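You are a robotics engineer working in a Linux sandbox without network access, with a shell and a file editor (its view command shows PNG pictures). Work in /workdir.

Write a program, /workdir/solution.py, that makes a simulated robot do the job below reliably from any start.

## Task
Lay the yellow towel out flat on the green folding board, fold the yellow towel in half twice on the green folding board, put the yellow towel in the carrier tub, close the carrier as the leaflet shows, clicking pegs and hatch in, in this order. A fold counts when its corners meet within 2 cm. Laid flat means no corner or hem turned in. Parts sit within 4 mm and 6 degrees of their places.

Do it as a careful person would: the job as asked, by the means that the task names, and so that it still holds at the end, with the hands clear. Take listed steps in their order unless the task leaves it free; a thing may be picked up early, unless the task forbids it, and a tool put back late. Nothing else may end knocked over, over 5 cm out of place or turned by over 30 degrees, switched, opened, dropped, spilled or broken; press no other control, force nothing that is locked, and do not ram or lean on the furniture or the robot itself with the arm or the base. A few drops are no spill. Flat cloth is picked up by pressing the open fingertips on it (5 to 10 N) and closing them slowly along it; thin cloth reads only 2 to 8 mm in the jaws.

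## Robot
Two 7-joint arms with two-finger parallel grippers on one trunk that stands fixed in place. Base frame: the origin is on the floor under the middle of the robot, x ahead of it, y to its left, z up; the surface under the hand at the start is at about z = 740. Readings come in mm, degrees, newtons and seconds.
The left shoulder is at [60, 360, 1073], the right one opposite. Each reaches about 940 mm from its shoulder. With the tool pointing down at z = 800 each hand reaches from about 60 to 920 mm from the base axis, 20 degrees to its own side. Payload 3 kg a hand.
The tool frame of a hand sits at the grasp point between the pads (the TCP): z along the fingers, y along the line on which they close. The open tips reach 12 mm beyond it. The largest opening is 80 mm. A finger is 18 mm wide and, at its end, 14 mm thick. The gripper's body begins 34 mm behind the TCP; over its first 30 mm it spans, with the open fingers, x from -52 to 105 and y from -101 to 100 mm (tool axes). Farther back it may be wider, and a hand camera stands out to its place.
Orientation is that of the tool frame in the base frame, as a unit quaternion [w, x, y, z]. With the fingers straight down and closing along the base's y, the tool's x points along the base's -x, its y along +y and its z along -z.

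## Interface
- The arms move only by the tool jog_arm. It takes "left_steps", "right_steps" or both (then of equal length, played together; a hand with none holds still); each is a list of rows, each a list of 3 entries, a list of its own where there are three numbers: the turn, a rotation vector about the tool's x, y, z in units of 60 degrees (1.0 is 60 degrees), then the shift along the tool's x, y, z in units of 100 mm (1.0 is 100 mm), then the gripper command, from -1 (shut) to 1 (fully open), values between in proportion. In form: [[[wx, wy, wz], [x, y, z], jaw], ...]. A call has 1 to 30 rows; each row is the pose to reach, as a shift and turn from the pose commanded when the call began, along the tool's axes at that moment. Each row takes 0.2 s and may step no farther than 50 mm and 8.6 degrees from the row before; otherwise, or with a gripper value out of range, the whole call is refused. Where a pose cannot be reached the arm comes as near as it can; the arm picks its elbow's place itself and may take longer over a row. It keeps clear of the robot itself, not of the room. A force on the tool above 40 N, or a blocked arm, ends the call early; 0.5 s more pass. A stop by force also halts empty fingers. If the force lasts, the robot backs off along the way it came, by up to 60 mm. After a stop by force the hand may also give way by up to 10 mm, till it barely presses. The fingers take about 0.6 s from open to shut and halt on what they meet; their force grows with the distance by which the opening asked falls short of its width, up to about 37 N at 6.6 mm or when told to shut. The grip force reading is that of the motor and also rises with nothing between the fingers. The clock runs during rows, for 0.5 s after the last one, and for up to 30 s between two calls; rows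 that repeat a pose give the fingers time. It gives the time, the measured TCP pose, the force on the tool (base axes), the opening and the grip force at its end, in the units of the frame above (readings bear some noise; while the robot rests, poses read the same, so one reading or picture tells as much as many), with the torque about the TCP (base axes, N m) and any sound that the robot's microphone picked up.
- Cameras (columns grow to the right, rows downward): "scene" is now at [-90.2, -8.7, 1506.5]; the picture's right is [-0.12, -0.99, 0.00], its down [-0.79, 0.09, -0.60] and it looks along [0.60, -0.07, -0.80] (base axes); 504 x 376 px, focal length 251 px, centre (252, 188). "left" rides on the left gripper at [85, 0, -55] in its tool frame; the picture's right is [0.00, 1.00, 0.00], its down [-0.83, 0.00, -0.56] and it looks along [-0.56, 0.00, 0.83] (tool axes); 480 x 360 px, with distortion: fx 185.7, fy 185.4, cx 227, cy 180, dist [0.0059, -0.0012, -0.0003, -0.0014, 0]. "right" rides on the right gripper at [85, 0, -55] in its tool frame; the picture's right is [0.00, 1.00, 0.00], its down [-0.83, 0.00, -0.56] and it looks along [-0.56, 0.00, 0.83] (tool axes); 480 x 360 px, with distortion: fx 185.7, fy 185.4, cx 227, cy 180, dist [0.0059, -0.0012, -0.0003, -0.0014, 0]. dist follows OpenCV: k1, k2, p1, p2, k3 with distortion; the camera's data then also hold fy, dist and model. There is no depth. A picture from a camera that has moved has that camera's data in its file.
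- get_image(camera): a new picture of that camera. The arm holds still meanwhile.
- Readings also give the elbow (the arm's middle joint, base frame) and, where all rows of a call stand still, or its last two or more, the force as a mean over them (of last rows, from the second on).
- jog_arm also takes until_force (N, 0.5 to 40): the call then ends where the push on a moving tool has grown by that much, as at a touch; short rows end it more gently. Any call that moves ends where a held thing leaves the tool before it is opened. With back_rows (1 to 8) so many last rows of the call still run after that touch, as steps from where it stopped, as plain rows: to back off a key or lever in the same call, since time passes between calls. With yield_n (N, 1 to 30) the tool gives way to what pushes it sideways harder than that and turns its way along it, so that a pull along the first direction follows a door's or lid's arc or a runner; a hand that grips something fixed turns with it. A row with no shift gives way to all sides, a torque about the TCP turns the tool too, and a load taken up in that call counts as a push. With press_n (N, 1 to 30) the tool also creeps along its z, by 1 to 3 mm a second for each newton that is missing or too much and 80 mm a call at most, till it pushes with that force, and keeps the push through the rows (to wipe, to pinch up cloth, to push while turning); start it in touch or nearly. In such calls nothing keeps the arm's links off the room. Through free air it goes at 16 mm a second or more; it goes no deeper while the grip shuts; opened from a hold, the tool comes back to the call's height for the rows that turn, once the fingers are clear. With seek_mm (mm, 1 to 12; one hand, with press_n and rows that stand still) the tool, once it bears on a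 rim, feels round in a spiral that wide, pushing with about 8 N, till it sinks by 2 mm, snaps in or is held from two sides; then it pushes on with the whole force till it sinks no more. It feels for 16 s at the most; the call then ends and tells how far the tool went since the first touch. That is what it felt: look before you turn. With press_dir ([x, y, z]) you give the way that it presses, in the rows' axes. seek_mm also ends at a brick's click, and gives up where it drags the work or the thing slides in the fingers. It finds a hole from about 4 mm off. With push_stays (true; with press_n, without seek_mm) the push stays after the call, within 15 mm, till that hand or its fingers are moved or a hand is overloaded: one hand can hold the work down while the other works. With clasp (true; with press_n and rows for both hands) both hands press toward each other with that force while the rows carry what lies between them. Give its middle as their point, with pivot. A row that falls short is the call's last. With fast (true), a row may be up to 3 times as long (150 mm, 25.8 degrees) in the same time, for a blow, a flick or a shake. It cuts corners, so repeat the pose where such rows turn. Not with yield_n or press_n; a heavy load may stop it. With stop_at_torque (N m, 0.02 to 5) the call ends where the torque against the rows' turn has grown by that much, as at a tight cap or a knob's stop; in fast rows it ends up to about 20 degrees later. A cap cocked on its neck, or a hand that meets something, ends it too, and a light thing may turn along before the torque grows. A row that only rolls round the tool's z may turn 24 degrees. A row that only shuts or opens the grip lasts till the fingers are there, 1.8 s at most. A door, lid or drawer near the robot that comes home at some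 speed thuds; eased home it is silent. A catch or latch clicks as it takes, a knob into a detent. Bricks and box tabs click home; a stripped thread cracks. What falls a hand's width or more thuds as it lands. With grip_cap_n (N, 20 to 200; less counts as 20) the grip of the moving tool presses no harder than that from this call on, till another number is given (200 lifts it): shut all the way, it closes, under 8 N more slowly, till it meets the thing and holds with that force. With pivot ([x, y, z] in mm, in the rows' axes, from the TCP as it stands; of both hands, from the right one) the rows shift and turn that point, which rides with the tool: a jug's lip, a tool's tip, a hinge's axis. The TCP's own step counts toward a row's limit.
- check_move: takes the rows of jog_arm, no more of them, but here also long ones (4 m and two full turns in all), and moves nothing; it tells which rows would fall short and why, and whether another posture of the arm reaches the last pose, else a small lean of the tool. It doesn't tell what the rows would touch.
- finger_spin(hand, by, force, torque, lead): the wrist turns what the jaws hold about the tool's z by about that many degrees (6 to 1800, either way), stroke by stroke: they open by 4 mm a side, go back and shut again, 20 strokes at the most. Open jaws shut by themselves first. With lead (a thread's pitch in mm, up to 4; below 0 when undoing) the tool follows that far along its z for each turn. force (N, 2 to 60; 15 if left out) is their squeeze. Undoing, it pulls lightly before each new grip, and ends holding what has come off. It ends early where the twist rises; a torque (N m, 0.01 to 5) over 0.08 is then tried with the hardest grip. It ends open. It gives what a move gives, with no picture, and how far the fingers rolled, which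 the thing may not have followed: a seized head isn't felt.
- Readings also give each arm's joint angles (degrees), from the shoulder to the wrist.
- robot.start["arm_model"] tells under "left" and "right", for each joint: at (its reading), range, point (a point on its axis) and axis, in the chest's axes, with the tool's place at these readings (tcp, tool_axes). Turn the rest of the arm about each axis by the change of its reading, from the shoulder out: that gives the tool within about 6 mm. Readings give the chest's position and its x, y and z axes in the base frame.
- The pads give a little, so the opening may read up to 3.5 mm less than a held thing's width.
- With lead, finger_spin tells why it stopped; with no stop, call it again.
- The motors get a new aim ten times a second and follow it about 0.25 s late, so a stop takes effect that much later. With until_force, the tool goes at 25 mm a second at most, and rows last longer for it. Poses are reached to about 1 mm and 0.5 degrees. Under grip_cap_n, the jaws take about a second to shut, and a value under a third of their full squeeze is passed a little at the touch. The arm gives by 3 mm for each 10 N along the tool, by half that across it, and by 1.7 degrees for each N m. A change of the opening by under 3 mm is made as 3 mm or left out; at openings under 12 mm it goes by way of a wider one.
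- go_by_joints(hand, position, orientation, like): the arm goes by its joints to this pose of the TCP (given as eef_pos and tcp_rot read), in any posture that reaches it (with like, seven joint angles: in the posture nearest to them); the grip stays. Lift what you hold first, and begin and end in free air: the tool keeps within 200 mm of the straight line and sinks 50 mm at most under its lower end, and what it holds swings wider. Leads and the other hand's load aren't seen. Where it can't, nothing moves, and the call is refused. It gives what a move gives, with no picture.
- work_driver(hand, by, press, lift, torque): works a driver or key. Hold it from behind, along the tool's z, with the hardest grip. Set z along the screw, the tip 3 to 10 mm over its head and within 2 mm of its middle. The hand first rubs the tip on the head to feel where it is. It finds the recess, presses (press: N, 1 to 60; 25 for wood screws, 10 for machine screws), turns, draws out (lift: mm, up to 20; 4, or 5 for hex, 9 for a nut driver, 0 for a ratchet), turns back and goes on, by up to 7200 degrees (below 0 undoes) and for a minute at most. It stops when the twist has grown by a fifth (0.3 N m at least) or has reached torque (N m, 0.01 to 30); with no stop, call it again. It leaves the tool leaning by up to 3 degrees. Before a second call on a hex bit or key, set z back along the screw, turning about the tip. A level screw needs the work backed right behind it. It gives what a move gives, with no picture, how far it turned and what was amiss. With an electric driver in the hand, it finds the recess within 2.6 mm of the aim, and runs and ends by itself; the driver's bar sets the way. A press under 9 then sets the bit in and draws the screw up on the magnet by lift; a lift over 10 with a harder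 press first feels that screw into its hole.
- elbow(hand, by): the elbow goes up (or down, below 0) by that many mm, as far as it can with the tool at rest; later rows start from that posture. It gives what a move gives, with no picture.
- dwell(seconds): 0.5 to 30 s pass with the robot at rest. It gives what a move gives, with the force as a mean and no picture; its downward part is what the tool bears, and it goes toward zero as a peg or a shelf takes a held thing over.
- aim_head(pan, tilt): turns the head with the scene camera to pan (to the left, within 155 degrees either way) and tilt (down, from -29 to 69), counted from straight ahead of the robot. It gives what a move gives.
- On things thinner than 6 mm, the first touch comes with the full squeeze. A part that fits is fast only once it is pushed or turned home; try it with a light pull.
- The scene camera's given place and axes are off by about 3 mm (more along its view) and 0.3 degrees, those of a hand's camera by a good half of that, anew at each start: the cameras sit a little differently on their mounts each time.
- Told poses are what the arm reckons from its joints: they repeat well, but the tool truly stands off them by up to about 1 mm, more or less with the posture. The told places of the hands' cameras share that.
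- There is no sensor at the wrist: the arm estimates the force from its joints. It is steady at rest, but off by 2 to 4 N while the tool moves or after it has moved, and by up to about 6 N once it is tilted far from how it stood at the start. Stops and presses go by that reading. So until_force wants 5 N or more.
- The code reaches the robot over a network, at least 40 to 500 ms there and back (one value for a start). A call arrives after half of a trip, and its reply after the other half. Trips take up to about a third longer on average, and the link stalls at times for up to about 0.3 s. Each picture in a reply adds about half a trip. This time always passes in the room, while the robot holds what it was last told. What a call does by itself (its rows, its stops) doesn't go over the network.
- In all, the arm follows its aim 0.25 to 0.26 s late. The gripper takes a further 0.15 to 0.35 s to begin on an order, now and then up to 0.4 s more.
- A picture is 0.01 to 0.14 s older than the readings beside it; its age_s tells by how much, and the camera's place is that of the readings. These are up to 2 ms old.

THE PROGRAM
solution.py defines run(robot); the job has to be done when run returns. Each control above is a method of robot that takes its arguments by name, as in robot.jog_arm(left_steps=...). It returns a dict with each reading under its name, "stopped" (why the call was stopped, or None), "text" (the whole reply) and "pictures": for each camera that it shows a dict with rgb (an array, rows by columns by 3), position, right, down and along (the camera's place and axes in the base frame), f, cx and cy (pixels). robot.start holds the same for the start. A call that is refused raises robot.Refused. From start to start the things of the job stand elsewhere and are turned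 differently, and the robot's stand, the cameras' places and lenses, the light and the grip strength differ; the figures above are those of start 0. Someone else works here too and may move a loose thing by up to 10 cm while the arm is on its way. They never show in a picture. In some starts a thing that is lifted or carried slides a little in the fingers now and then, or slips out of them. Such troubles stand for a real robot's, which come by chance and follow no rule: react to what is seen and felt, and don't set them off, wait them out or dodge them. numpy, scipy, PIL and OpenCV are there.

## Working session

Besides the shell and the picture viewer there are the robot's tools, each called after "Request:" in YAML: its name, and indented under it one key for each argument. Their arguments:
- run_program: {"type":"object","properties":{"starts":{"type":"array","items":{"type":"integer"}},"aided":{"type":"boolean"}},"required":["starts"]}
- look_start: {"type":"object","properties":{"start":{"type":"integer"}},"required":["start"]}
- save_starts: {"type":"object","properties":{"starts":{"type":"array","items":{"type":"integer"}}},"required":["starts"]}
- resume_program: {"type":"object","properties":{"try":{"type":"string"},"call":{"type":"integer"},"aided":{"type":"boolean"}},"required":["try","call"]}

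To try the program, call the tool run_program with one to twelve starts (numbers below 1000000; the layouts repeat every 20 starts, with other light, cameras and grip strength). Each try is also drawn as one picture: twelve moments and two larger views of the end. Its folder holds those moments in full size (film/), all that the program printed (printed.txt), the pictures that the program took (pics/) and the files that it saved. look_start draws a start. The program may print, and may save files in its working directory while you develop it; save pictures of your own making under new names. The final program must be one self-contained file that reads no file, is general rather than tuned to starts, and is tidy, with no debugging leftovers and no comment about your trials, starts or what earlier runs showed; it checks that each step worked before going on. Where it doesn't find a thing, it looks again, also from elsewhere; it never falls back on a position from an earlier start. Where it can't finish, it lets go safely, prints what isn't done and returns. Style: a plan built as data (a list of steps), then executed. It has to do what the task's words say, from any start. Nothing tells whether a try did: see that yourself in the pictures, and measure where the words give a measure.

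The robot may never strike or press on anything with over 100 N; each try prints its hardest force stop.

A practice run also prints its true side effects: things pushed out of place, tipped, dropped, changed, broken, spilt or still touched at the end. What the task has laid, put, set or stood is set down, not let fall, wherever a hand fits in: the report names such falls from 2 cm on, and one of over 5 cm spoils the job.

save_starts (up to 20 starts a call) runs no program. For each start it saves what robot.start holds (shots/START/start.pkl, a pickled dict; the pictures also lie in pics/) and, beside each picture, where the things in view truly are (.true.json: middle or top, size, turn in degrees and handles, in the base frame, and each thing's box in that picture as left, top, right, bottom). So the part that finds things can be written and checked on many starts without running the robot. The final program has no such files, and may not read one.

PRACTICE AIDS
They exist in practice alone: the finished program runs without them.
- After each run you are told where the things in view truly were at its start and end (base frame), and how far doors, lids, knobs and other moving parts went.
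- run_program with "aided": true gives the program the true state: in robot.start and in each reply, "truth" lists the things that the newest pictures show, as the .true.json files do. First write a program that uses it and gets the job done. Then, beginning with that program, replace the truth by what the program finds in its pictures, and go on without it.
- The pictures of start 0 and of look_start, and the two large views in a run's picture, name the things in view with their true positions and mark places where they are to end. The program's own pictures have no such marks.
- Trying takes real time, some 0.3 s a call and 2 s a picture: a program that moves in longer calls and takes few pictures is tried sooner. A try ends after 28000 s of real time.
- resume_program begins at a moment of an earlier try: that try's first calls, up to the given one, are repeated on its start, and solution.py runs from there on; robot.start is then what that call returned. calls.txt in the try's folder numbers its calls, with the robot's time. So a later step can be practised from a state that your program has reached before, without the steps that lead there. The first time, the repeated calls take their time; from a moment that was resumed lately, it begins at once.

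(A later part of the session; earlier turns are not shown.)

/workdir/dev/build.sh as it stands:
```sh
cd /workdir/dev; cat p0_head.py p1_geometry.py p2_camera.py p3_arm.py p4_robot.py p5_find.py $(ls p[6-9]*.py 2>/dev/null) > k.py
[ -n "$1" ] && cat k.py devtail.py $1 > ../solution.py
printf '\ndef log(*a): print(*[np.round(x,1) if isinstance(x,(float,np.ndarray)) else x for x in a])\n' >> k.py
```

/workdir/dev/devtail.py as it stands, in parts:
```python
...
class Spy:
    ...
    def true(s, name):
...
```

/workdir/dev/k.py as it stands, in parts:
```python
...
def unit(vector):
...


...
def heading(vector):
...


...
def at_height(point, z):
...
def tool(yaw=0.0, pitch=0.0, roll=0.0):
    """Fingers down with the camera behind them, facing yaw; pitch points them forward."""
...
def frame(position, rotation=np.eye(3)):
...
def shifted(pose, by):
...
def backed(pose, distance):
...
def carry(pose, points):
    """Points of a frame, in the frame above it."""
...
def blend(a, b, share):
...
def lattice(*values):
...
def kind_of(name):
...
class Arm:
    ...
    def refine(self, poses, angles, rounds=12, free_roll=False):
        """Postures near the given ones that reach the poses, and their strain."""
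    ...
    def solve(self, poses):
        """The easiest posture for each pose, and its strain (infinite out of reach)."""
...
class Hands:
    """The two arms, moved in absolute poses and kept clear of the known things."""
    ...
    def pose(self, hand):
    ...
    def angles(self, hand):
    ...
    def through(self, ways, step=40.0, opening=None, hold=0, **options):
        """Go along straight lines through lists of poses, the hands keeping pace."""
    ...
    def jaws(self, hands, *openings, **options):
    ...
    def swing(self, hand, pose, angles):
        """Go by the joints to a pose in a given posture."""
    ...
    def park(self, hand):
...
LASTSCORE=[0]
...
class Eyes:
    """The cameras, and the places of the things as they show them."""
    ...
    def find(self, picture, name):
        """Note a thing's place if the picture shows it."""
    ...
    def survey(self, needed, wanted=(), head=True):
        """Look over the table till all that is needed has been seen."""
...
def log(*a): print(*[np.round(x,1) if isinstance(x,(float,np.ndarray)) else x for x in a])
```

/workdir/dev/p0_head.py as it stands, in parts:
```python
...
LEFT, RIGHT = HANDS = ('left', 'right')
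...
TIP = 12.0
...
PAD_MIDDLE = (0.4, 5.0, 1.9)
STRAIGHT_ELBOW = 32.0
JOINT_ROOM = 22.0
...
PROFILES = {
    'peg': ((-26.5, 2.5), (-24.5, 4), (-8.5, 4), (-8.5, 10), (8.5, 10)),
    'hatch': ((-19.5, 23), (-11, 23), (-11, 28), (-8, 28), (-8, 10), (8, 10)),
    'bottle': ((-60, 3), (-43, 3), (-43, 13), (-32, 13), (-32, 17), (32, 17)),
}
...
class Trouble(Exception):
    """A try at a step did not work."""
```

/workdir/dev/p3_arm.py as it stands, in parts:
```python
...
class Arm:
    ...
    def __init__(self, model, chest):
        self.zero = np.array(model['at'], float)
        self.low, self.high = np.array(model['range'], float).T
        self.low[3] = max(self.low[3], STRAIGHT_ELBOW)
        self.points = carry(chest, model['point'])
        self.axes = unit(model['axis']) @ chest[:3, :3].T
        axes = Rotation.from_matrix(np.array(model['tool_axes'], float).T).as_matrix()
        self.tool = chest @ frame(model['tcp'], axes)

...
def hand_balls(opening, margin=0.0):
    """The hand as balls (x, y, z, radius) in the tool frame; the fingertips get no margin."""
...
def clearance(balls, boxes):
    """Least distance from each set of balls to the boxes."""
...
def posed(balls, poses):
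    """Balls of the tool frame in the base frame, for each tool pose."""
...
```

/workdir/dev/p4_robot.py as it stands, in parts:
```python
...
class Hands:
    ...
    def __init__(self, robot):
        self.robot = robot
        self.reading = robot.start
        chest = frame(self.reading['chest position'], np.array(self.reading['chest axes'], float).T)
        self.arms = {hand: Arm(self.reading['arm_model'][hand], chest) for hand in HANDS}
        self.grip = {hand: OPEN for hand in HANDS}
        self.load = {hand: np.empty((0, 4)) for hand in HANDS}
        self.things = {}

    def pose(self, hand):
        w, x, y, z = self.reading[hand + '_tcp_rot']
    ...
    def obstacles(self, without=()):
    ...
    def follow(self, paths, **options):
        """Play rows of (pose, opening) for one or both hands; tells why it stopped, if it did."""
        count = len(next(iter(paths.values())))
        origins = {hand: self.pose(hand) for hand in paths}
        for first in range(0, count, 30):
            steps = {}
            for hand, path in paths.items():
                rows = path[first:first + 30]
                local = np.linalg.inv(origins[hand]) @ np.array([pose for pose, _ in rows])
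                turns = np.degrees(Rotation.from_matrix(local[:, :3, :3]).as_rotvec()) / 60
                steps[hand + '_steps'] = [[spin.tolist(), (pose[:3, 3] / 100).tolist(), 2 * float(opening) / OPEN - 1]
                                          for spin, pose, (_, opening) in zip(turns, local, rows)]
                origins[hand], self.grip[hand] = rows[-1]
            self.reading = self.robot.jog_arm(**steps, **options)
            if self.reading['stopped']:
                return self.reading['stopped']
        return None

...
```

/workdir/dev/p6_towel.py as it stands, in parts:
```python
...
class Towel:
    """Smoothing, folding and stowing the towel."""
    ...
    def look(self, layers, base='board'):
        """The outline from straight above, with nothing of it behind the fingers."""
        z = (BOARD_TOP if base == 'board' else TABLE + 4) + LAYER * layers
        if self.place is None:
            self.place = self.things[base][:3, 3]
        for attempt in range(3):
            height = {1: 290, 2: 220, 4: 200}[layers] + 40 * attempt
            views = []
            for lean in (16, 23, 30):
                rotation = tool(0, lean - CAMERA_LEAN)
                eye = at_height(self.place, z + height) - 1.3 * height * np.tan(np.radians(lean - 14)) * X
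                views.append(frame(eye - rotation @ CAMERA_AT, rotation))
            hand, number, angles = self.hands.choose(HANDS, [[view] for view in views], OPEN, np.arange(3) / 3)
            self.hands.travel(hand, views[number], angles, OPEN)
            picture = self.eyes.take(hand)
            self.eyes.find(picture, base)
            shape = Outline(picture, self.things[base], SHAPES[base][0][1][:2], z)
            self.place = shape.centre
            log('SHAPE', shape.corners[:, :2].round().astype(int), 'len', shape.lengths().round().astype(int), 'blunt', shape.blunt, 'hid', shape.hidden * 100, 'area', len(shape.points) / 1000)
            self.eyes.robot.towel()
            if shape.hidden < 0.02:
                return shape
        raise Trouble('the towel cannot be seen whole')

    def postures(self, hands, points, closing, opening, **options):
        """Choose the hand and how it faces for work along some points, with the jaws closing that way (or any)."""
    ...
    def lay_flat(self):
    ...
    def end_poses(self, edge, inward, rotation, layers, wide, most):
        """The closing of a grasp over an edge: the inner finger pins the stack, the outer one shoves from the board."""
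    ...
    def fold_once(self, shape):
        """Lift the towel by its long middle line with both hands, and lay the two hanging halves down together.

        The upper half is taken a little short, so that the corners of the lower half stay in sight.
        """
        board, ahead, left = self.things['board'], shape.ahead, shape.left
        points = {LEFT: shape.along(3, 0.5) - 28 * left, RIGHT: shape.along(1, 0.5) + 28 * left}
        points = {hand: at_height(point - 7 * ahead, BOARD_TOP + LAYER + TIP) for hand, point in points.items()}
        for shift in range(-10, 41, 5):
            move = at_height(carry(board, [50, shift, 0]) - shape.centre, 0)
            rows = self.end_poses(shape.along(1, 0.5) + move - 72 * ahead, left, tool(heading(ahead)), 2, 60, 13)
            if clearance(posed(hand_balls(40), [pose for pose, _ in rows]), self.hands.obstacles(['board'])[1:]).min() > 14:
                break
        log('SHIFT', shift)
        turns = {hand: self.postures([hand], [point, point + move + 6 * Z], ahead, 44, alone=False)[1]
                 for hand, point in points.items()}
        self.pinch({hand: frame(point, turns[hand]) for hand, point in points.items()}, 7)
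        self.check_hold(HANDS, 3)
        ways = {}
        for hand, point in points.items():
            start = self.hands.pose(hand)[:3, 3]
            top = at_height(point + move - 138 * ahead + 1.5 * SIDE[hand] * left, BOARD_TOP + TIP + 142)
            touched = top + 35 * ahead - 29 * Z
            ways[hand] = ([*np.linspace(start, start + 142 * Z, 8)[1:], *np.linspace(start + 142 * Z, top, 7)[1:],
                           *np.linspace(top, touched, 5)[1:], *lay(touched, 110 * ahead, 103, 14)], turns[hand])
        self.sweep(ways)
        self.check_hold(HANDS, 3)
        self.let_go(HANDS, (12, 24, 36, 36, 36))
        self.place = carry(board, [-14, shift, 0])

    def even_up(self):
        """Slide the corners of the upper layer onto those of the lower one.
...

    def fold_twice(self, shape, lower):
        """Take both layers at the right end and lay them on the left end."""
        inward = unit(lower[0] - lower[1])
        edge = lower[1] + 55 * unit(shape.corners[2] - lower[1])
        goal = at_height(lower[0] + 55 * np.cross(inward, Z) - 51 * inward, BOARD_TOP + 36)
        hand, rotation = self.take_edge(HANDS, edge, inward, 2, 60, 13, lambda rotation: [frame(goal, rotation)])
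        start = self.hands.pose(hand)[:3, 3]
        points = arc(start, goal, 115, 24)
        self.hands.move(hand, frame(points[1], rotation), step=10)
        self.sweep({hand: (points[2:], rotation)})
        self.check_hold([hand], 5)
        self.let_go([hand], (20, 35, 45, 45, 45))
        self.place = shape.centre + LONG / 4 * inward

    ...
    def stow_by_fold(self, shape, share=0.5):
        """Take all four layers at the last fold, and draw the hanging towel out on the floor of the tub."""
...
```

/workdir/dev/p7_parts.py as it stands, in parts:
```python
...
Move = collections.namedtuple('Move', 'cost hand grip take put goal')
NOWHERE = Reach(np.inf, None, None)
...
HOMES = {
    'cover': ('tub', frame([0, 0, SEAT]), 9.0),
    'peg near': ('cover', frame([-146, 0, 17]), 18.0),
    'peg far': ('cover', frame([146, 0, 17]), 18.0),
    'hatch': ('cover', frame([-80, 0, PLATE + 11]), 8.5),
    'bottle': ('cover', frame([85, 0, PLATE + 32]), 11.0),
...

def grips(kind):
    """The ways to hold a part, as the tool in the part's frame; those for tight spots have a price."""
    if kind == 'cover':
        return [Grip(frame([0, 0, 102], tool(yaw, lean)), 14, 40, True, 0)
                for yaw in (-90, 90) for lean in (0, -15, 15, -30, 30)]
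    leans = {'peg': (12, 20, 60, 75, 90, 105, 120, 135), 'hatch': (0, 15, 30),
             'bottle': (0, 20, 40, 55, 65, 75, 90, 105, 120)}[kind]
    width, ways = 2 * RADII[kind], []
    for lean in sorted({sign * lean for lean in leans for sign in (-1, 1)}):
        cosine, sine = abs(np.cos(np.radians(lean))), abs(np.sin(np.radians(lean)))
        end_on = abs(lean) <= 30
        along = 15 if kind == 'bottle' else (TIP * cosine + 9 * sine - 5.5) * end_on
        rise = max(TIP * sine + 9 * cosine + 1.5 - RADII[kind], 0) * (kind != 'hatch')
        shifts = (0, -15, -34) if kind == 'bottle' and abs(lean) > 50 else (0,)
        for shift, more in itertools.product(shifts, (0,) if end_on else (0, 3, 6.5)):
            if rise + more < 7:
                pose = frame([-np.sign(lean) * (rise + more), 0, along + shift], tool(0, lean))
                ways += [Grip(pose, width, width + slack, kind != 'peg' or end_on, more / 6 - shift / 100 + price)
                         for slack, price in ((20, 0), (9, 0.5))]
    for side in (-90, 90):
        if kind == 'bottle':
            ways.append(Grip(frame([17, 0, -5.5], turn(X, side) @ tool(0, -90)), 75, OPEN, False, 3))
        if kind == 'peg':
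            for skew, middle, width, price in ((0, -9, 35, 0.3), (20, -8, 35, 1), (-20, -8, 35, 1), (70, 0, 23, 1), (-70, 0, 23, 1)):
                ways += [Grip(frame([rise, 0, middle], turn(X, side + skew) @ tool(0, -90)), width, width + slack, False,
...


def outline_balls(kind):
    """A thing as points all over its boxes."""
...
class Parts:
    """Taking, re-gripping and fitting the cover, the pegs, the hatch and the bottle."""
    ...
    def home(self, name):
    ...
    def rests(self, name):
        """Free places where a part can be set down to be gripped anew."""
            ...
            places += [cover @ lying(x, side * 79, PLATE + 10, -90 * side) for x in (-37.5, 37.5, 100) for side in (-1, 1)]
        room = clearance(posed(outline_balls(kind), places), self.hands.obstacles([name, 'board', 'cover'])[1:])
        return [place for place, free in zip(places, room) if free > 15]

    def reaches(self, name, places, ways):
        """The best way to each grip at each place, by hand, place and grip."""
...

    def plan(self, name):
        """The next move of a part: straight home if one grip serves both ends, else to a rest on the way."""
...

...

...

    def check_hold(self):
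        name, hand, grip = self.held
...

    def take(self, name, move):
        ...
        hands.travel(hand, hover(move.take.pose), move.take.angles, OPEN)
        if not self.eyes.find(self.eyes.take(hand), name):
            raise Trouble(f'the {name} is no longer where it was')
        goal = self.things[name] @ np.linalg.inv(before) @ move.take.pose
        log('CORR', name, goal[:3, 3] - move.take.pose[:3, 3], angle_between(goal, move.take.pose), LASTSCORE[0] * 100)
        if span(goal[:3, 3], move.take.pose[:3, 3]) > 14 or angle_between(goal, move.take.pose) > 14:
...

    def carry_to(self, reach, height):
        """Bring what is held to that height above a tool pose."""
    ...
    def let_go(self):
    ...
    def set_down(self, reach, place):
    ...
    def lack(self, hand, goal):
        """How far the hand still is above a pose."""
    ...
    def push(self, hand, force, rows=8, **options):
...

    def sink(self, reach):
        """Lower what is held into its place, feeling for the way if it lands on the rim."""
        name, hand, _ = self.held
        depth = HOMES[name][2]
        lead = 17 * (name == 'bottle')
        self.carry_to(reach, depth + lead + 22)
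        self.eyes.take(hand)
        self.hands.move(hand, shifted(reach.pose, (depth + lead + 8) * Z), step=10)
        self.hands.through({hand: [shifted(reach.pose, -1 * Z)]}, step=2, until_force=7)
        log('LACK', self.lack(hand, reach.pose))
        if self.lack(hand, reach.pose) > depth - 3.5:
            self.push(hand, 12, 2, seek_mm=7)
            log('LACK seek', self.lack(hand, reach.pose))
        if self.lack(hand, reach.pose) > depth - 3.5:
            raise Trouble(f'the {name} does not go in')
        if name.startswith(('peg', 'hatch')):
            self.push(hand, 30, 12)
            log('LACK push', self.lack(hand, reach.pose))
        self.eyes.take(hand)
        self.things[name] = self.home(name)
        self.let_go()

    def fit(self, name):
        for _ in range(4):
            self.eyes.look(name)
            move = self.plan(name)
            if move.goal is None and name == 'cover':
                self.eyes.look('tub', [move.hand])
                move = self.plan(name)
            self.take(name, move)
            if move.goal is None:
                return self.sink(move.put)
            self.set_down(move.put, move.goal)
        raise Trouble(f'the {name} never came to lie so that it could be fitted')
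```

```bash
cd /workdir; sed 's/ op 20.0 g [0-9]*//; s/ F \[[-0-9,]*\]//' runs/022*/log.txt | grep -v '96[01]\.\|95[89]\..,10[78]' | cut -c1-170
```

```text
goal 448 228 left 1.7 [297.9,228.,818.9]
#2 t5 jog l [428.8,286.,1003.7] op 19.6 g 0 J [6,-25,6,155,3,50,9]  
#3 t10 go_ l [298.,227.9,919.3] op 19.6 g 0 J [26,-14,22,160,153,-22,72]  
#4 t10 jog l [297.7,227.9,882.5] op 19.6 g 0 J [12,-9,42,164,136,-15,96]  
#5 t12 jog l [298.4,228.4,820.] op 19.6 g 0 J [-48,-24,112,166,131,6,116]  
#6 t14 jog l [297.5,228.,883.4] op 19.6 g 0 J [3,-10,50,162,144,-14,87]  
goal 448 228 right 0.3 [297.9,228.,818.9]
#7 t15 jog l [298.5,228.,918.7] op 19.6 g 0 J [19,-14,27,159,157,-21,67]  
#10 t26 go_ r [298.4,228.,954.1] op 19.8 g 0 J [34,26,42,110,-47,54,-78]  
#11 t27 jog r [296.9,227.7,884.1] op 19.8 g 0 J [37,33,37,110,-54,49,-72]  
#12 t29 jog r [298.4,228.1,818.7] op 19.8 g 0 J [41,40,33,108,-61,45,-67]  
#13 t30 jog r [298.,227.7,883.6] op 19.8 g 0 J [36,34,38,110,-55,49,-72]  
goal 448 278 left 1.8 [299.2,278.,818.1]
#14 t31 jog r [298.5,228.,918.6] op 19.8 g 0 J [35,30,40,110,-51,52,-75]  
#16 t40 go_ l [298.9,278.3,918.3] op 19.6 g 0 J [65,-17,-30,160,147,-29,64]  
#17 t41 jog l [298.9,277.7,882.7] op 19.6 g 0 J [64,-10,-28,162,145,-20,67]  
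#18 t43 jog l [299.3,277.7,839.9] op 19.6 g 0 J [57,-2,-14,167,123,-10,98]  
    | left hand out of reach, approached as far as the arm can: row 5 (row 5: the arm can't take that pose from this posture; short by 4.0 mm and 0.0 degrees)
#19 t44 jog l [299.5,277.5,883.5] op 19.6 g 0 J [67,-10,-30,162,143,-21,71]  
goal 448 328 left 2.0 [299.2,328.,818.1]
#20 t45 jog l [299.2,277.6,918.2] op 19.6 g 0 J [67,-17,-31,161,145,-29,67]  
#21 t46 go_ l [299.1,328.1,918.] op 19.6 g 0 J [52,-21,-30,163,147,-28,52]  
#22 t47 jog l [299.3,328.2,883.] op 19.6 g 0 J [51,-13,-28,164,145,-20,55]  
#23 t49 jog l [298.5,327.4,835.5] op 19.6 g 0 J [24,-2,4,167,133,-7,74]  
    | left hand out of reach, approached as far as the arm can: row 6 (row 6: the arm can't take that pose from this posture; short by 8.0 mm and 0.0 degrees)
#24 t50 jog l [299.7,328.5,883.4] op 19.6 g 0 J [56,-14,-32,165,141,-20,60]  
goal 448 428 left 1.8 [299.2,428.,818.1]
#25 t52 jog l [299.9,328.,918.3] op 19.6 g 0 J [56,-22,-33,164,143,-29,56]  
#26 t59 go_ l [299.1,427.7,918.6] op 19.6 g 0 J [-59,-18,28,161,-148,-28,-59]  
#27 t60 jog l [299.3,428.,882.7] op 19.6 g 0 J [-58,-10,27,162,-147,-20,-62]  
#28 t62 jog l [299.9,428.,839.6] op 19.6 g 0 J [-45,-2,6,168,-123,-9,-96]  
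    | left hand out of reach, approached as far as the arm can: row 5 (row 5: the arm can't take that pose from this posture; short by 4.0 mm and 0.0 degrees)
#29 t63 jog l [298.3,429.3,883.6] op 19.6 g 0 J [-61,-11,28,163,-143,-20,-68]  
goal 498 278 left 1.5 [347.9,278.,818.9]
#30 t64 jog l [298.4,428.5,919.] op 19.6 g 0 J [-62,-19,29,162,-145,-29,-63]  
#31 t71 go_ l [347.3,278.1,918.9] op 19.6 g 0 J [22,-11,8,156,154,-19,53]  
#32 t72 jog l [348.,278.,883.6] op 19.6 g 0 J [9,-7,26,160,137,-12,76]  
#33 t74 jog l [348.6,277.5,819.5] op 19.6 g 0 J [-66,-24,110,164,130,10,99]  
#34 t76 jog l [347.9,278.,883.6] op 19.6 g 0 J [-5,-7,38,158,146,-13,66]  
goal 498 278 right 0.4 [347.9,278.,818.9]
#35 t77 jog l [348.9,278.3,918.8] op 19.6 g 0 J [11,-11,16,155,160,-19,45]  
#37 t86 go_ r [347.8,277.7,918.9] op 19.8 g 0 J [40,39,36,94,-51,56,-81]  
#38 t87 jog r [347.8,277.9,883.5] op 19.8 g 0 J [41,42,34,94,-54,54,-79]  
#39 t89 jog r [348.1,278.5,818.4] op 19.8 g 0 J [43,49,30,93,-58,50,-76]  
#40 t90 jog r [347.8,276.6,883.9] op 19.8 g 0 J [41,42,34,95,-53,53,-79]  
goal 498 328 left 1.9 [349.2,328.,818.1]
#41 t91 jog r [347.5,277.4,919.4] op 19.8 g 0 J [39,39,37,95,-51,56,-81]  
#43 t100 go_ l [348.5,328.,918.] op 19.6 g 0 J [-61,-18,56,154,-144,-28,-35]  
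#44 t101 jog l [349.9,327.3,882.8] op 19.6 g 0 J [-71,-11,68,155,-147,-20,-32]  
#45 t103 jog l [349.7,328.7,819.3] op 19.6 g 0 J [-162,-6,153,160,-126,-5,-62]  
#46 t105 jog l [349.6,328.4,881.9] op 19.6 g 0 J [-70,-11,67,155,-147,-20,-33]  
goal 498 328 right 1.4 [349.2,328.,818.1]
#47 t106 jog l [349.5,328.3,916.8] op 19.6 g 0 J [-61,-18,56,154,-145,-28,-35]  
#49 t116 go_ r [348.9,328.1,918.3] op 19.8 g 0 J [43,50,38,78,-45,63,-89]  
#50 t117 jog r [349.7,327.7,883.1] op 19.8 g 0 J [44,52,36,78,-46,60,-87]  
#51 t119 jog r [349.4,328.,817.5] op 19.8 g 0 J [46,58,33,76,-49,56,-86]  
#52 t120 jog r [348.6,328.1,883.4] op 19.8 g 0 J [43,52,37,78,-47,61,-88]  
goal 498 378 left 1.6 [349.2,378.,818.1]
#53 t121 jog r [348.9,327.5,918.2] op 19.8 g 0 J [43,50,38,78,-45,63,-89]  
#55 t130 go_ l [349.,377.5,918.3] op 19.6 g 0 J [-70,-17,54,155,-143,-29,-48]  
#56 t131 jog l [349.5,378.,883.4] op 19.6 g 0 J [-78,-9,62,155,-147,-21,-45]  
#57 t133 jog l [349.7,378.1,831.7] op 19.6 g 0 J [-151,-3,128,164,-110,-8,-92]  
    | left hand out of reach, approached as far as the arm can: row 6 (row 6: the arm can't take that pose from this posture; short by 5.0 mm and 0.0 degrees)
#58 t135 jog l [348.7,378.5,883.7] op 19.6 g 0 J [-81,-12,63,157,-137,-22,-57]  
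goal 548 428 left 0.6 [397.9,428.,818.9]
#59 t136 jog l [348.7,377.9,918.3] op 19.6 g 0 J [-76,-20,57,156,-136,-31,-56]  
#60 t138 go_ l [397.7,428.4,919.] op 19.6 g 0 J [-34,-5,12,148,-155,-20,-44]  
#61 t139 jog l [397.9,427.7,883.3] op 19.6 g 0 J [-33,0,8,151,-142,-14,-60]  
#62 t142 jog l [398.8,427.9,819.5] op 19.6 g 0 J [-80,17,50,154,-134,3,-80]  
#63 t143 jog l [397.7,428.8,883.8] op 19.6 g 0 J [-81,-2,53,154,-130,-14,-76]  
```

```bash
cd /workdir/dev; cat > d4.py <<'E'
def run(robot):
    robot = Spy(robot)
    H = Hands(robot); E = Eyes(robot, H); A = H.arms[LEFT]
    H.park(RIGHT); H.jaws([LEFT], 20)
    def check(goal):
        rows = []
        for s in np.linspace(0, 1, 14)[1:]:
            local = np.linalg.inv(H.pose(LEFT)) @ blend(H.pose(LEFT), goal, s)
            rows.append([[0, 0, 0], (local[:3, 3] / 100).tolist(), 0])
        return robot.r.check_move(left_steps=rows)['text'][:60]
    for x, y in ((302, 278), (302, 328), (302, 428), (352, 378), (352, 328), (302, 228)):
        for lean in (6, 12):
            g = frame([x - 3, y, 818], tool(180, -lean))
            (a,), (s,) = A.solve([g])
            try:
                for h in (70, 48, 26):
                    b = A.refine(shifted(g, h * Z)[None], a[None], 3)[0][0]
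                    H.swing(LEFT, shifted(g, h * Z), b)
                    if h == 48: c = check(g)
                j0 = H.angles(LEFT)
                H.through({LEFT: [g]}, step=2, until_force=7)
                log('RES', x, y, lean, s, a.round().astype(int), c, '| lack', H.pose(LEFT)[:3, 3] - g[:3, 3], j0.round().astype(int), H.angles(LEFT).round().astype(int))
                H.through({LEFT: [shifted(g, 70 * Z)]}, step=12)
            except (Trouble, robot.Refused) as t: log('RES', x, y, lean, t)
E
sh build.sh d4.py
```

```text
(no output)
```

Request:
run_program:
  starts: [2]
  aided: true

```text
start 2: the program ran to its end; ended at 178 s after 74 calls; force stops 0; side effects: none; picture: runs/023_start2/film.png
truly, at the start (base frame, mm): yellow towel middle [579.0, 70.0, 764.0], its own corners [[714.0, -64.0, 759.0], [702.0, 240.0, 759.0], [539.0, 103.0, 764.0], [456.0, -63.0, 759.0]], 78% lying open; green folding board top [588.0, 98.0, 756.0], turned 90.0 degrees; carrier tub top [598.0, 428.0, 744.0], turned -90.0 degrees; carrier cover middle [598.0, -237.0, 795.0], turned -90.0 degrees; drinking bottle middle [780.0, 149.0, 757.0], turned 172.0 degrees; cover peg middle [837.0, 356.0, 750.0], turned -93.0 degrees; cover peg middle [813.0, 236.0, 750.0], turned -111.0 degrees; feeding hatch middle [791.0, -150.0, 776.0], turned 93.0 degrees; carrier tub middle [598.0, 428.0, 771.0], turned -90.0 degrees; green folding board middle [588.0, 98.0, 748.0], turned -90.0 degrees; bottle block middle [790.0, -117.0, 757.0], turned -87.0 degrees; peg block middle [785.0, 313.0, 751.0], turned -90.0 degrees
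truly, at the end (base frame, mm): yellow towel middle [579.0, 70.0, 764.0], its own corners [[714.0, -64.0, 759.0], [702.0, 240.0, 759.0], [539.0, 103.0, 764.0], [456.0, -63.0, 759.0]], 78% lying open; green folding board top [588.0, 98.0, 756.0], turned 90.0 degrees; carrier tub top [598.0, 428.0, 744.0], turned -90.0 degrees; carrier cover middle [598.0, -237.0, 795.0], turned -90.0 degrees; drinking bottle middle [780.0, 149.0, 757.0], turned 172.0 degrees; cover peg middle [837.0, 356.0, 750.0], turned -93.0 degrees; cover peg middle [813.0, 236.0, 750.0], turned -111.0 degrees; feeding hatch middle [791.0, -150.0, 776.0], turned 93.0 degrees; green folding board middle [588.0, 98.0, 748.0], turned -90.0 degrees; carrier tub middle [598.0, 428.0, 771.0], turned -90.0 degrees
```

```bash
cd /workdir; grep -v '^#' runs/023*/log.txt | cut -c1-230
```

```text
RES 302 278 6 0.8 [5,8,27,158,146,-12,65] every row is in reach | lack [0.1,-0.4,0.2] [-21,4,48,156,159,-17,47] [-2,8,36,159,139,-12,74]
RES 302 278 12 1.1 [83,7,-45,162,144,-4,74] left hand would fall short: row 9 (row 9: joint 4, 7 at its  | lack [0.3,-0.3,0.1] [67,-2,-26,165,131,-11,88] [-58,-12,106,170,115,3,114]
    | left hand out of reach, approached as far as the arm can: row 2 (row 2: the arm can't take that pose from this posture; short by 6.0 mm and 0.0 degrees)
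RES 302 328 6 1.0 [46,8,-50,160,-145,-11,-37] every row is in reach | lack [0.2,0.3,-0.3] [87,7,-88,159,-153,-16,-26] [55,8,-61,162,-135,-11,-50]
RES 302 328 12 1.3 [24,2,-28,164,-146,-3,-38] every row is in reach | lack [0.,-0.1,0.7] [-50,-7,42,167,-135,-9,-52] [-48,1,39,167,-136,-2,-53]
RES 302 428 6 0.8 [1,7,-30,159,-146,-12,-62] every row is in reach | lack [0.3,-0.3,-0.5] [25,4,-50,157,-161,-17,-42] [7,8,-37,160,-141,-12,-68]
    | stopped in row 9 (left hand): the arm was blocked (arm near the robot's body); the commanded pose is now the measured one
RES 302 428 12 1.2 [-84,6,49,163,-144,-4,-71] left hand would fall short: row 9 (row 9: joint 4 at its end | lack [0.6,0.8,12.4] [-56,-3,17,167,-128,-11,-89] [-13,-1,-29,170,-110,-8,-111]
    | left hand out of reach, approached as far as the arm can: row 1 (row 1: the arm can't take that pose from this posture; short by 10.0 mm and 0.0 degrees)
RES 352 378 6 0.6 [23,13,-37,152,-143,-15,-49] every row is in reach | lack [0.,0.2,-0.8] [39,10,-51,150,-152,-19,-37] [24,13,-39,152,-140,-15,-52]
RES 352 378 12 0.6 [-13,7,-4,156,-142,-6,-54] every row is in reach | lack [-0.3,1.,0.] [25,4,-37,154,-156,-12,-35] [-18,7,0,157,-142,-6,-55]
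RES 352 328 6 0.6 [-18,13,35,151,143,-15,52] every row is in reach | lack [-0.2,0.1,-0.6] [-35,10,50,150,151,-20,41] [-20,13,38,152,139,-15,56]
RES 352 328 12 0.6 [21,8,-1,156,142,-6,57] every row is in reach | lack [0.4,0.,1.1] [-27,4,46,155,146,-12,50] [26,7,-2,158,130,-6,72]
RES 302 228 6 0.6 [17,11,25,154,144,-15,76] every row is in reach | lack [-0.4,0.,-0.3] [3,7,36,152,156,-19,61] [15,11,27,154,143,-15,77]
RES 302 228 12 0.7 [76,9,-28,158,142,-8,85] every row is in reach | lack [0.3,0.,0.3] [69,3,-23,158,146,-13,78] [76,9,-29,158,144,-8,84]
```

```bash
cd /workdir/dev
python3 - <<'E'
s=open('p3_arm.py').read()
s=s.replace("self.low[3] = max(self.low[3], STRAIGHT_ELBOW)","self.low[3], self.high[3] = ELBOW_RANGE")
open('p3_arm.py','w').write(s)
s=open('p0_head.py').read()
s=s.replace("STRAIGHT_ELBOW = 32.0","ELBOW_RANGE = (32.0, 166.0)")
open('p0_head.py','w').write(s)

s=open('p4_robot.py').read()
s=s.replace("        self.things = {}\n","        self.things = {}\n        self.clicked = False\n")
s=s.replace("""            if self.reading['stopped']:
                return self.reading['stopped']
""","""            self.clicked |= any(sound in str(self.reading.get('heard')) for sound in ('snap', 'click'))
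            if self.reading['stopped']:
                return self.reading['stopped']
""")
open('p4_robot.py','w').write(s)

s=open('p7_parts.py').read()
s=s.replace("leans = {'peg': (12, 20, 60,","leans = {'peg': (6, 12, 20, 60,")
a=s.index("    def plan(self, name):"); b=s.index("    def check_hold(self):")
s=s[:a]+'''    def moves(self, name, places):
        """A function that gives the best move of a part between two of the places, by their numbers."""
        ways = grips(kind_of(name))
        takes = self.reaches(name, places[:1], ways)
        costs = [min(takes[hand, 0, how].cost for hand in HANDS) + grip.price for how, grip in enumerate(ways)]
        ways = [grip for how, grip in enumerate(ways) if not grip.price or how in np.argsort(costs)[:8]]
        best = self.reaches(name, places, ways)

        def move(start, end, home=False):
            options = [Move(best[hand, start, how].cost + best[hand, end, how].cost + grip.price, hand, grip,
                            best[hand, start, how], best[hand, end, how], None if home else places[end])
                       for hand in HANDS for how, grip in enumerate(ways) if grip.fits or not home]
            return min(options, key=lambda option: option.cost)
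        return move

    def plan(self, name):
        """The next move of a part: straight home if one grip serves both ends, else to a rest on the way."""
        places = [self.things[name], self.home(name), *self.rests(name)]
        move = self.moves(name, places)
        direct = move(0, 1, True)
        chains = [(direct.cost, direct)]
        chains += [(move(0, rest).cost + move(rest, 1, True).cost + 1.5, move(0, rest)) for rest in range(2, len(places))]
        cost, first = min(chains, key=lambda chain: chain[0])
        log('PLAN', name, 'direct', direct.cost, 'best', cost, first.hand, first.goal[:3, 3] if first.goal is not None else 'home', *([] if not np.isfinite(cost) else ['take z', (first.take.pose[:3, 2] * 10).round().astype(int), first.take.cost, 'put z', (first.put.pose[:3, 2] * 10).round().astype(int), first.put.cost, 'w', first.grip.width, first.grip.opening]))
        if not np.isfinite(cost):
            raise Trouble(f'there is no way to take the {name} to its place')
        return first

    def put_aside(self, name, away):
        """Lift a thing and set it down a little farther that way."""
        places = self.vacant(name, [shifted(self.things[name], far * away + aside * np.cross(Z, away))
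                                    for far, aside in lattice((45, 70), (0, -30, 30))], ())
        move = self.moves(name, [self.things[name], *places])
        best = min((move(0, end + 1) for end in range(len(places))), key=lambda option: option.cost, default=NOWHERE)
        if not np.isfinite(best.cost):
            raise Trouble(f'there is no room to put the {name} aside')
        self.take(name, best)
        self.set_down(best.put, best.goal)

'''+s[b:]
s=s.replace('''        room = clearance(posed(outline_balls(kind), places), self.hands.obstacles([name, 'board', 'cover'])[1:])
        return [place for place, free in zip(places, room) if free > 15]
''','''        return self.vacant(name, places, ('board', 'cover'))

    def vacant(self, name, places, floors):
        room = clearance(posed(outline_balls(kind_of(name)), places), self.hands.obstacles([name, *floors])[1:])
        return [place for place, free in zip(places, room) if free > 15]
''')
s=s.replace('''        if not self.eyes.find(self.eyes.take(hand), name):
            raise Trouble(f'the {name} is no longer where it was')
        goal = self.things[name] @ np.linalg.inv(before) @ move.take.pose
''','''        picture = self.eyes.take(hand)
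        if not self.eyes.find(picture, name):
            raise Trouble(f'the {name} is no longer where it was')
        goal = self.things[name] @ np.linalg.inv(before) @ move.take.pose
        sight = unit(before[:3, 3] - picture.position)
        if sight[2] > -0.4:
            across = unit(np.cross(sight, Z))
            goal = shifted(move.take.pose, across * (across @ (self.things[name] - before)[:3, 3]))
''')
a=s.index("    def sink(self, reach):")
s=s[:a]+'''    def sink(self, reach):
        """Lower what is held into its place, feeling for the way if it lands on the rim."""
        name, hand, _ = self.held
        hands, depth = self.hands, HOMES[name][2]
        lead = 17 * (name == 'bottle')
        self.carry_to(reach, depth + lead + 22)
        hands.move(hand, shifted(reach.pose, (depth + lead + 8) * Z), step=10)
        hands.through({hand: [shifted(reach.pose, -2 * Z)]}, step=2, until_force=7)
        log('LACK', self.lack(hand, reach.pose))
        if self.lack(hand, reach.pose) > depth - 3.5:
            self.push(hand, 12, 2, seek_mm=7)
            log('LACK seek', self.lack(hand, reach.pose))
        if self.lack(hand, reach.pose) > depth - 3.5:
            raise Trouble(f'the {name} does not go in')
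        for force in (10, 14, 18) * (kind_of(name) in CLICKING):
            if not hands.clicked:
                self.push(hand, force)
                log('LACK push', force, self.lack(hand, reach.pose))
        self.things[name] = self.home(name)
        self.let_go()

    def press_home(self, name, hand):
        """Push on a part's top with the shut fingertips till it clicks."""
        hands, rotation = self.hands, self.hands.pose(hand)[:3, :3]
        pose = backed(frame(carry(self.home(name), PROFILES[kind_of(name)][-1][0] * Z), rotation), TIP)
        hands.move(hand, shifted(pose, 30 * Z), opening=0, hold=4)
        hands.through({hand: [shifted(pose, 2 * Z)]}, step=4, until_force=7)
        for force in (12, 20, 30):
            if not hands.clicked:
                self.push(hand, force)
                log('PRESS', force, self.lack(hand, pose))
        hands.move(hand, shifted(pose, 45 * Z), step=12)

    def fit(self, name):
        base = HOMES[name][0]
        for _ in range(4):
            self.eyes.look(name)
            move = self.plan(name)
            if move.goal is None:
                self.eyes.look(base, [move.hand])
                move = self.plan(name)
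            self.take(name, move)
            if move.goal is None:
                self.hands.clicked = False
                self.sink(move.put)
                if kind_of(name) in CLICKING and not self.hands.clicked:
                    self.press_home(name, move.hand)
                log('CHECK', name, (self.eyes.look(name) - self.home(name))[:3, 3], LASTSCORE[0] * 100, self.hands.clicked)
                return
            self.set_down(move.put, move.goal)
        raise Trouble(f'the {name} never came to lie so that it could be fitted')
'''
s=s.replace("\n\ndef grips(kind):","\nCLICKING = ('peg', 'hatch')\n\n\ndef grips(kind):",1).replace("}\n\nCLICKING","}\nCLICKING")
open('p7_parts.py','w').write(s)

s=open('p6_towel.py').read()
a=s.index("        for shift in range(-10, 41, 5):"); b=s.index("        turns = {hand: self.postures([hand], [point, point + move")
s=s[:a]+"        move = at_height(carry(board, [50, 24, 0]) - shape.centre, 0)\n"+s[b:]
s=s.replace("self.place = carry(board, [-14, shift, 0])","self.place = carry(board, [-14, 16, 0])")
s=s.replace('''    def fold_twice(self, shape, lower):
        """Take both layers at the right end and lay them on the left end."""
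        inward = unit(lower[0] - lower[1])
        edge = lower[1] + 55 * unit(shape.corners[2] - lower[1])
''','''    def end_room(self, shape, lower):
        """How clear the hand stays of the other things when it takes the right end."""
        rows = self.end_poses(lower[1] + 55 * shape.ahead, shape.left, tool(heading(shape.ahead)), 2, 60, 13)
        return clearance(posed(hand_balls(40), [pose for pose, _ in rows]), self.hands.obstacles(['board'])[1:]).min()

    def fold_twice(self, shape, lower):
        """Take both layers at the right end and lay them on the left end."""
        inward = unit(lower[0] - lower[1])
        edge = lower[1] + 55 * unit(shape.corners[2] - lower[1])
''')
open('p6_towel.py','w').write(s)
E
cat > d2.py <<'E'
NAMES = {'cover': 'carrier cover', 'tub': 'carrier tub', 'peg': 'cover peg', 'hatch': 'feeding hatch', 'bottle': 'drinking bottle'}
def report(robot, H, *names):
    for n in names:
        log('   TRUE', n, *[np.round(t['centre']).astype(int) for t in robot.true(NAMES[kind_of(n)])])
def run(robot):
    robot = Spy(robot)
    H = Hands(robot); E = Eyes(robot, H); T = Towel(H, E); P = Parts(H, E)
    try:
        E.survey(['board', 'tub', 'cover'], ['leaflet', 'peg-block', 'bottle-block', 'hatch', 'bottle', 'peg near', 'peg far'])
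        s = T.lay_flat()
        log('== FOLD1'); T.fold_once(s)
        s, lower = T.even_up()
        for _ in range(3):
            E.look('cover'); log('ROOM', T.end_room(s, lower))
            if T.end_room(s, lower) > 8: break
            P.put_aside('cover', -s.left)
        log('== FOLD2'); T.fold_twice(s, lower)
        E.look('tub')
        s = T.look(4)
        log('== STOW', robot.n); T.stow_by_fold(s)
        s = T.look(4, 'tub')
    except Exception:
        log(traceback.format_exc()[-200:])
        H.jaws(HANDS, 80); H.through({h: [shifted(H.pose(h), 80 * Z)] for h in HANDS})
    try:
        for name in HOMES:
            log('== FIT', name, robot.n)
            P.fit(name)
            report(robot, H, name)
    except Exception:
        log(traceback.format_exc()[-200:])
E
sh build.sh d2.py; python3 t10.py
```

```text
0 L R:0.5/0.2 | L>0.3/0.8 L:1.6/3.1 | L>1.1/0.0e L:0.9/0.0 | R:0.0/0.0 | R>0.1/0.1 L:0.1/0.1 | 10s
1 L R:0.0/0.0 | L>0.0/0.0 R:1.0/0.1 | R>0.6/0.0 L:1.3/0.0 | R:0.0/0.0 | R>0.0/0.0 L:0.1/0.1 | 8s
2 - L:0.0/0.0 | L>0.2/0.0e L:0.9/0.7 | L>0.6/0.0 L:0.9/0.0 | R>0.0/0.0 L:0.0/0.0 | L:0.5/0.9 | 10s
3 L R:0.0/0.0 | L>0.2/0.0 R:1.0/0.1 | L>0.0/0.0e L:0.9/0.0 | R:0.0/0.0 | R:0.0/0.0 | 8s
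4 L R:0.2/0.0 | L>0.1/0.0e R:1.0/0.1 | L>0.0/0.0 L:0.9/0.0 | R:0.0/0.0 | R>0.1/0.0 L:0.1/0.1 | 9s
5 L R>0.0/0.0 L:0.0/0.0 | L>0.2/0.0e L:0.9/0.7 | L>1.7/0.0 L:0.9/0.0 | R>0.0/0.0 L:0.0/0.0 | L>0.2/0.0n L:0.0/0.2 | 11s
6 L R:0.0/0.0 | L>0.7/0.0 R:1.0/0.1 | R>0.0/0.0 L:0.9/0.0 | R:0.0/0.0 | L>0.2/0.0 L:0.1/0.2 | 9s
7 L R>0.0/0.0 L:0.0/0.0 | L>0.3/0.0e L:0.9/0.9 | L>0.3/0.0 L:0.9/0.0 | L:0.0/0.3 | L:0.2/0.9 | 9s
8 L L:0.1/0.2 | L>0.0/0.0 L:1.6/2.8 | L>0.0/0.0 L:0.9/0.0 | R:0.1/0.2 | L:0.0/0.0 | 8s
9 L R:0.1/0.1 | L>0.0/0.0 L:1.7/2.7 | L>0.0/0.0 L:0.9/0.0 | R:0.0/0.0 | L:0.4/0.2 | 8s
10 L R:0.0/0.0 | R>0.0/0.0 R:1.0/0.4 | L>0.0/0.0 L:0.9/0.0 | R:0.0/0.0 | R>0.0/0.0 L:0.1/0.1 | 10s
11 L R:0.1/0.0 | R>0.0/0.0e R:1.8/1.4 | L>0.0/0.0e L:0.9/0.0 | R:0.0/0.0 | R>0.0/0.0 L:0.1/0.1 | 11s
12 L L:0.1/0.1 | L>0.0/0.0e L:0.9/0.8 | L>0.7/0.0e L:0.9/0.0 | R:0.0/0.0 | L>0.2/0.0 L:0.0/0.2 | 11s
13 L L:0.7/0.3 | L>0.0/0.0e L:1.6/3.1 | L>0.1/0.0 L:0.9/0.0 | R:0.0/0.0 | R:0.2/0.3 | 9s
14 L L:0.0/0.0 | L>0.2/0.0 L:0.9/0.9 | L>0.0/0.0 L:0.9/0.0 | R:0.0/0.4 | L:1.1/0.2 | 7s
15 L R:0.2/0.1 | L>0.1/0.0e R:1.1/0.4 | L>0.5/0.0n L:0.9/0.0 | R:0.0/0.0 | R>1.1/0.0r8 L:0.1/0.1 | 9s
16 L R:0.0/0.0 | L>0.4/0.0e R:1.0/0.1 | R>0.5/0.0e L:0.9/0.0 | R:0.0/0.0 | R>0.0/0.0n L:0.1/0.1 | 10s
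17 L L:0.1/0.5 | L>0.0/0.0 L:1.6/3.1 | L>0.0/0.0 L:0.9/0.0 | R:0.0/0.0 | R:0.0/0.3 | 8s
18 L L:0.0/0.1 | L>0.3/0.0e L:1.6/2.4 | L>0.8/0.0e L:0.9/0.0 | R:0.0/0.0 | L:0.4/0.2 | 8s
19 L R:0.0/0.0 | L>0.1/0.0e R:1.0/0.1 | R>0.1/0.0 L:1.3/0.0 | R:0.0/0.0 | R:0.1/0.4 | 7s
```

Request:
run_program:
  starts: [0,2,8,11]
  aided: true

```text
start 0: the program ran to its end; ended at 399 s after 169 calls; force stops 0; side effects: none; picture: runs/024_start0/film.png
truly, at the start (base frame, mm): yellow towel middle [444.0, 5.0, 764.0], its own corners [[580.0, -128.0, 759.0], [565.0, 176.0, 759.0], [404.0, 37.0, 764.0], [322.0, -129.0, 759.0]], 77% lying open; green folding board top [422.0, -27.0, 756.0], turned 90.0 degrees; carrier tub top [448.0, 328.0, 744.0], turned -90.0 degrees; carrier cover middle [465.0, -421.0, 795.0], turned 179.0 degrees; drinking bottle middle [643.0, 28.0, 757.0], turned 43.0 degrees; cover peg middle [653.0, 325.0, 750.0], turned 34.0 degrees; cover peg middle [649.0, 112.0, 750.0], turned 96.0 degrees; feeding hatch middle [657.0, -285.0, 776.0], turned 102.0 degrees; peg block middle [635.0, 213.0, 751.0], turned -90.0 degrees; carrier tub middle [448.0, 328.0, 771.0], turned -90.0 degrees; bottle block middle [650.0, -253.0, 757.0], turned -78.0 degrees; leaflet middle [813.0, 35.0, 873.0], turned -90.0 degrees; green folding board middle [422.0, -27.0, 748.0], turned -90.0 degrees
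truly, at the end (base frame, mm): yellow towel middle [411.0, 3.0, 762.0], its own corners [[351.0, -185.0, 760.0], [364.0, 171.0, 759.0], [369.0, 190.0, 774.0], [344.0, -162.0, 765.0]], 51% lying open; green folding board top [422.0, -27.0, 756.0], turned 90.0 degrees; carrier cover middle [447.0, 328.0, 848.0], turned -90.0 degrees; drinking bottle middle [643.0, 28.0, 757.0], turned 43.0 degrees; cover peg middle [653.0, 325.0, 750.0], turned 34.0 degrees; cover peg middle [683.0, 71.0, 750.0], turned -114.0 degrees; feeding hatch middle [657.0, -285.0, 776.0], turned 102.0 degrees; peg block middle [635.0, 213.0, 751.0], turned -90.0 degrees; leaflet middle [813.0, 35.0, 873.0], turned -90.0 degrees; green folding board middle [422.0, -27.0, 748.0], turned -90.0 degrees; carrier tub middle [448.0, 328.0, 771.0], turned -90.0 degrees; bottle block middle [650.0, -253.0, 757.0], turned -78.0 degrees

start 2: the program ran to its end; ended at 487 s after 232 calls; force stops 0; side effects: carrier peg1 is still touched; picture: runs/024_start2/film.png
truly, at the start (base frame, mm): yellow towel middle [579.0, 70.0, 764.0], its own corners [[714.0, -64.0, 759.0], [702.0, 240.0, 759.0], [539.0, 103.0, 764.0], [456.0, -63.0, 759.0]], 78% lying open; green folding board top [588.0, 98.0, 756.0], turned 90.0 degrees; carrier tub top [598.0, 428.0, 744.0], turned -90.0 degrees; carrier cover middle [598.0, -237.0, 795.0], turned -90.0 degrees; drinking bottle middle [780.0, 149.0, 757.0], turned 172.0 degrees; cover peg middle [837.0, 356.0, 750.0], turned -93.0 degrees; cover peg middle [813.0, 236.0, 750.0], turned -111.0 degrees; feeding hatch middle [791.0, -150.0, 776.0], turned 93.0 degrees; carrier tub middle [598.0, 428.0, 771.0], turned -90.0 degrees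; green folding board middle [588.0, 98.0, 748.0], turned -90.0 degrees; bottle block middle [790.0, -117.0, 757.0], turned -87.0 degrees; peg block middle [785.0, 313.0, 751.0], turned -90.0 degrees
truly, at the end (base frame, mm): yellow towel middle [611.0, 431.0, 758.0], its own corners [[530.0, 361.0, 763.0], [520.0, 379.0, 747.0], [536.0, 372.0, 756.0], [518.0, 382.0, 759.0]], 26% lying open; green folding board top [588.0, 98.0, 756.0], turned 90.0 degrees; carrier cover middle [598.0, 428.0, 848.0], turned -90.0 degrees; drinking bottle middle [780.0, 149.0, 757.0], turned 172.0 degrees; cover peg middle [521.0, 300.0, 1039.0], turned -79.0 degrees; feeding hatch middle [791.0, -150.0, 776.0], turned 93.0 degrees; carrier tub middle [598.0, 428.0, 771.0], turned -90.0 degrees; green folding board middle [588.0, 98.0, 748.0], turned -90.0 degrees; peg block middle [785.0, 313.0, 751.0], turned -90.0 degrees

start 8: the program ran to its end; ended at 437 s after 194 calls; force stops 0; side effects: carrier peg0 is still touched; picture: runs/024_start8/film.png
truly, at the start (base frame, mm): yellow towel middle [435.0, 110.0, 764.0], its own corners [[575.0, -18.0, 759.0], [550.0, 286.0, 759.0], [394.0, 141.0, 764.0], [317.0, -28.0, 759.0]], 77% lying open; green folding board top [438.0, 98.0, 756.0], turned 90.0 degrees; carrier tub top [448.0, 428.0, 744.0], turned -90.0 degrees; carrier cover middle [437.0, -243.0, 795.0], turned -91.0 degrees; drinking bottle middle [635.0, -87.0, 790.0], turned -90.0 degrees; cover peg middle [702.0, 370.0, 750.0], turned -170.0 degrees; cover peg middle [649.0, 187.0, 750.0], turned -170.0 degrees; feeding hatch middle [635.0, -158.0, 776.0], turned 90.0 degrees; carrier tub middle [448.0, 428.0, 771.0], turned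 -90.0 degrees; green folding board middle [438.0, 98.0, 748.0], turned -90.0 degrees; peg block middle [635.0, 313.0, 751.0], turned -90.0 degrees; bottle block middle [635.0, -125.0, 757.0], turned -90.0 degrees; leaflet middle [802.0, 29.0, 873.0], turned -95.0 degrees
truly, at the end (base frame, mm): yellow towel middle [424.0, 211.0, 769.0], its own corners [[362.0, 294.0, 777.0], [364.0, 288.0, 759.0], [367.0, 299.0, 766.0], [363.0, 296.0, 771.0]], 27% lying open; green folding board top [438.0, 98.0, 756.0], turned 90.0 degrees; carrier cover middle [448.0, 427.0, 848.0], turned -90.0 degrees; drinking bottle middle [635.0, -87.0, 790.0], turned -90.0 degrees; cover peg middle [520.0, 300.0, 1042.0], turned -12.0 degrees; feeding hatch middle [635.0, -158.0, 776.0], turned 90.0 degrees; peg block middle [635.0, 313.0, 751.0], turned -90.0 degrees; carrier tub middle [448.0, 428.0, 771.0], turned -90.0 degrees; green folding board middle [438.0, 98.0, 748.0], turned -90.0 degrees

start 11: the program ran to its end; ended at 690 s after 341 calls; force stops 0; side effects: none; picture: runs/024_start11/film.png
truly, at the start (base frame, mm): yellow towel middle [488.0, -14.0, 764.0], its own corners [[620.0, -151.0, 759.0], [613.0, 154.0, 759.0], [448.0, 19.0, 764.0], [362.0, -145.0, 759.0]], 78% lying open; green folding board top [488.0, -2.0, 756.0], turned 90.0 degrees; carrier tub top [498.0, 328.0, 744.0], turned -90.0 degrees; carrier cover middle [498.0, -337.0, 795.0], turned -90.0 degrees; drinking bottle middle [781.0, -300.0, 757.0], turned 166.0 degrees; cover peg middle [702.0, 114.0, 750.0], turned 134.0 degrees; cover peg middle [690.0, 29.0, 750.0], turned -80.0 degrees; feeding hatch middle [685.0, -250.0, 776.0], turned 90.0 degrees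; peg block middle [685.0, 213.0, 751.0], turned -90.0 degrees; bottle block middle [685.0, -217.0, 757.0], turned -90.0 degrees; leaflet middle [847.0, 24.0, 873.0], turned -90.0 degrees; carrier tub middle [498.0, 328.0, 771.0], turned -90.0 degrees; green folding board middle [488.0, -2.0, 748.0], turned -90.0 degrees
truly, at the end (base frame, mm): yellow towel middle [518.0, 329.0, 758.0], its own corners [[422.0, 262.0, 758.0], [452.0, 271.0, 747.0], [441.0, 281.0, 751.0], [414.0, 283.0, 749.0]], 27% lying open; green folding board top [488.0, -2.0, 756.0], turned 90.0 degrees; carrier cover middle [496.0, 325.0, 848.0], turned -90.0 degrees; drinking bottle middle [581.0, 325.0, 882.0], turned -107.0 degrees; cover peg middle [350.0, 326.0, 801.0], turned 169.0 degrees; feeding hatch middle [417.0, 325.0, 875.0], turned 179.0 degrees; carrier tub middle [496.0, 326.0, 771.0], turned -90.0 degrees; peg block middle [685.0, 213.0, 751.0], turned -90.0 degrees; green folding board middle [488.0, -2.0, 748.0], turned -90.0 degrees; leaflet middle [847.0, 24.0, 873.0], turned -90.0 degrees
```

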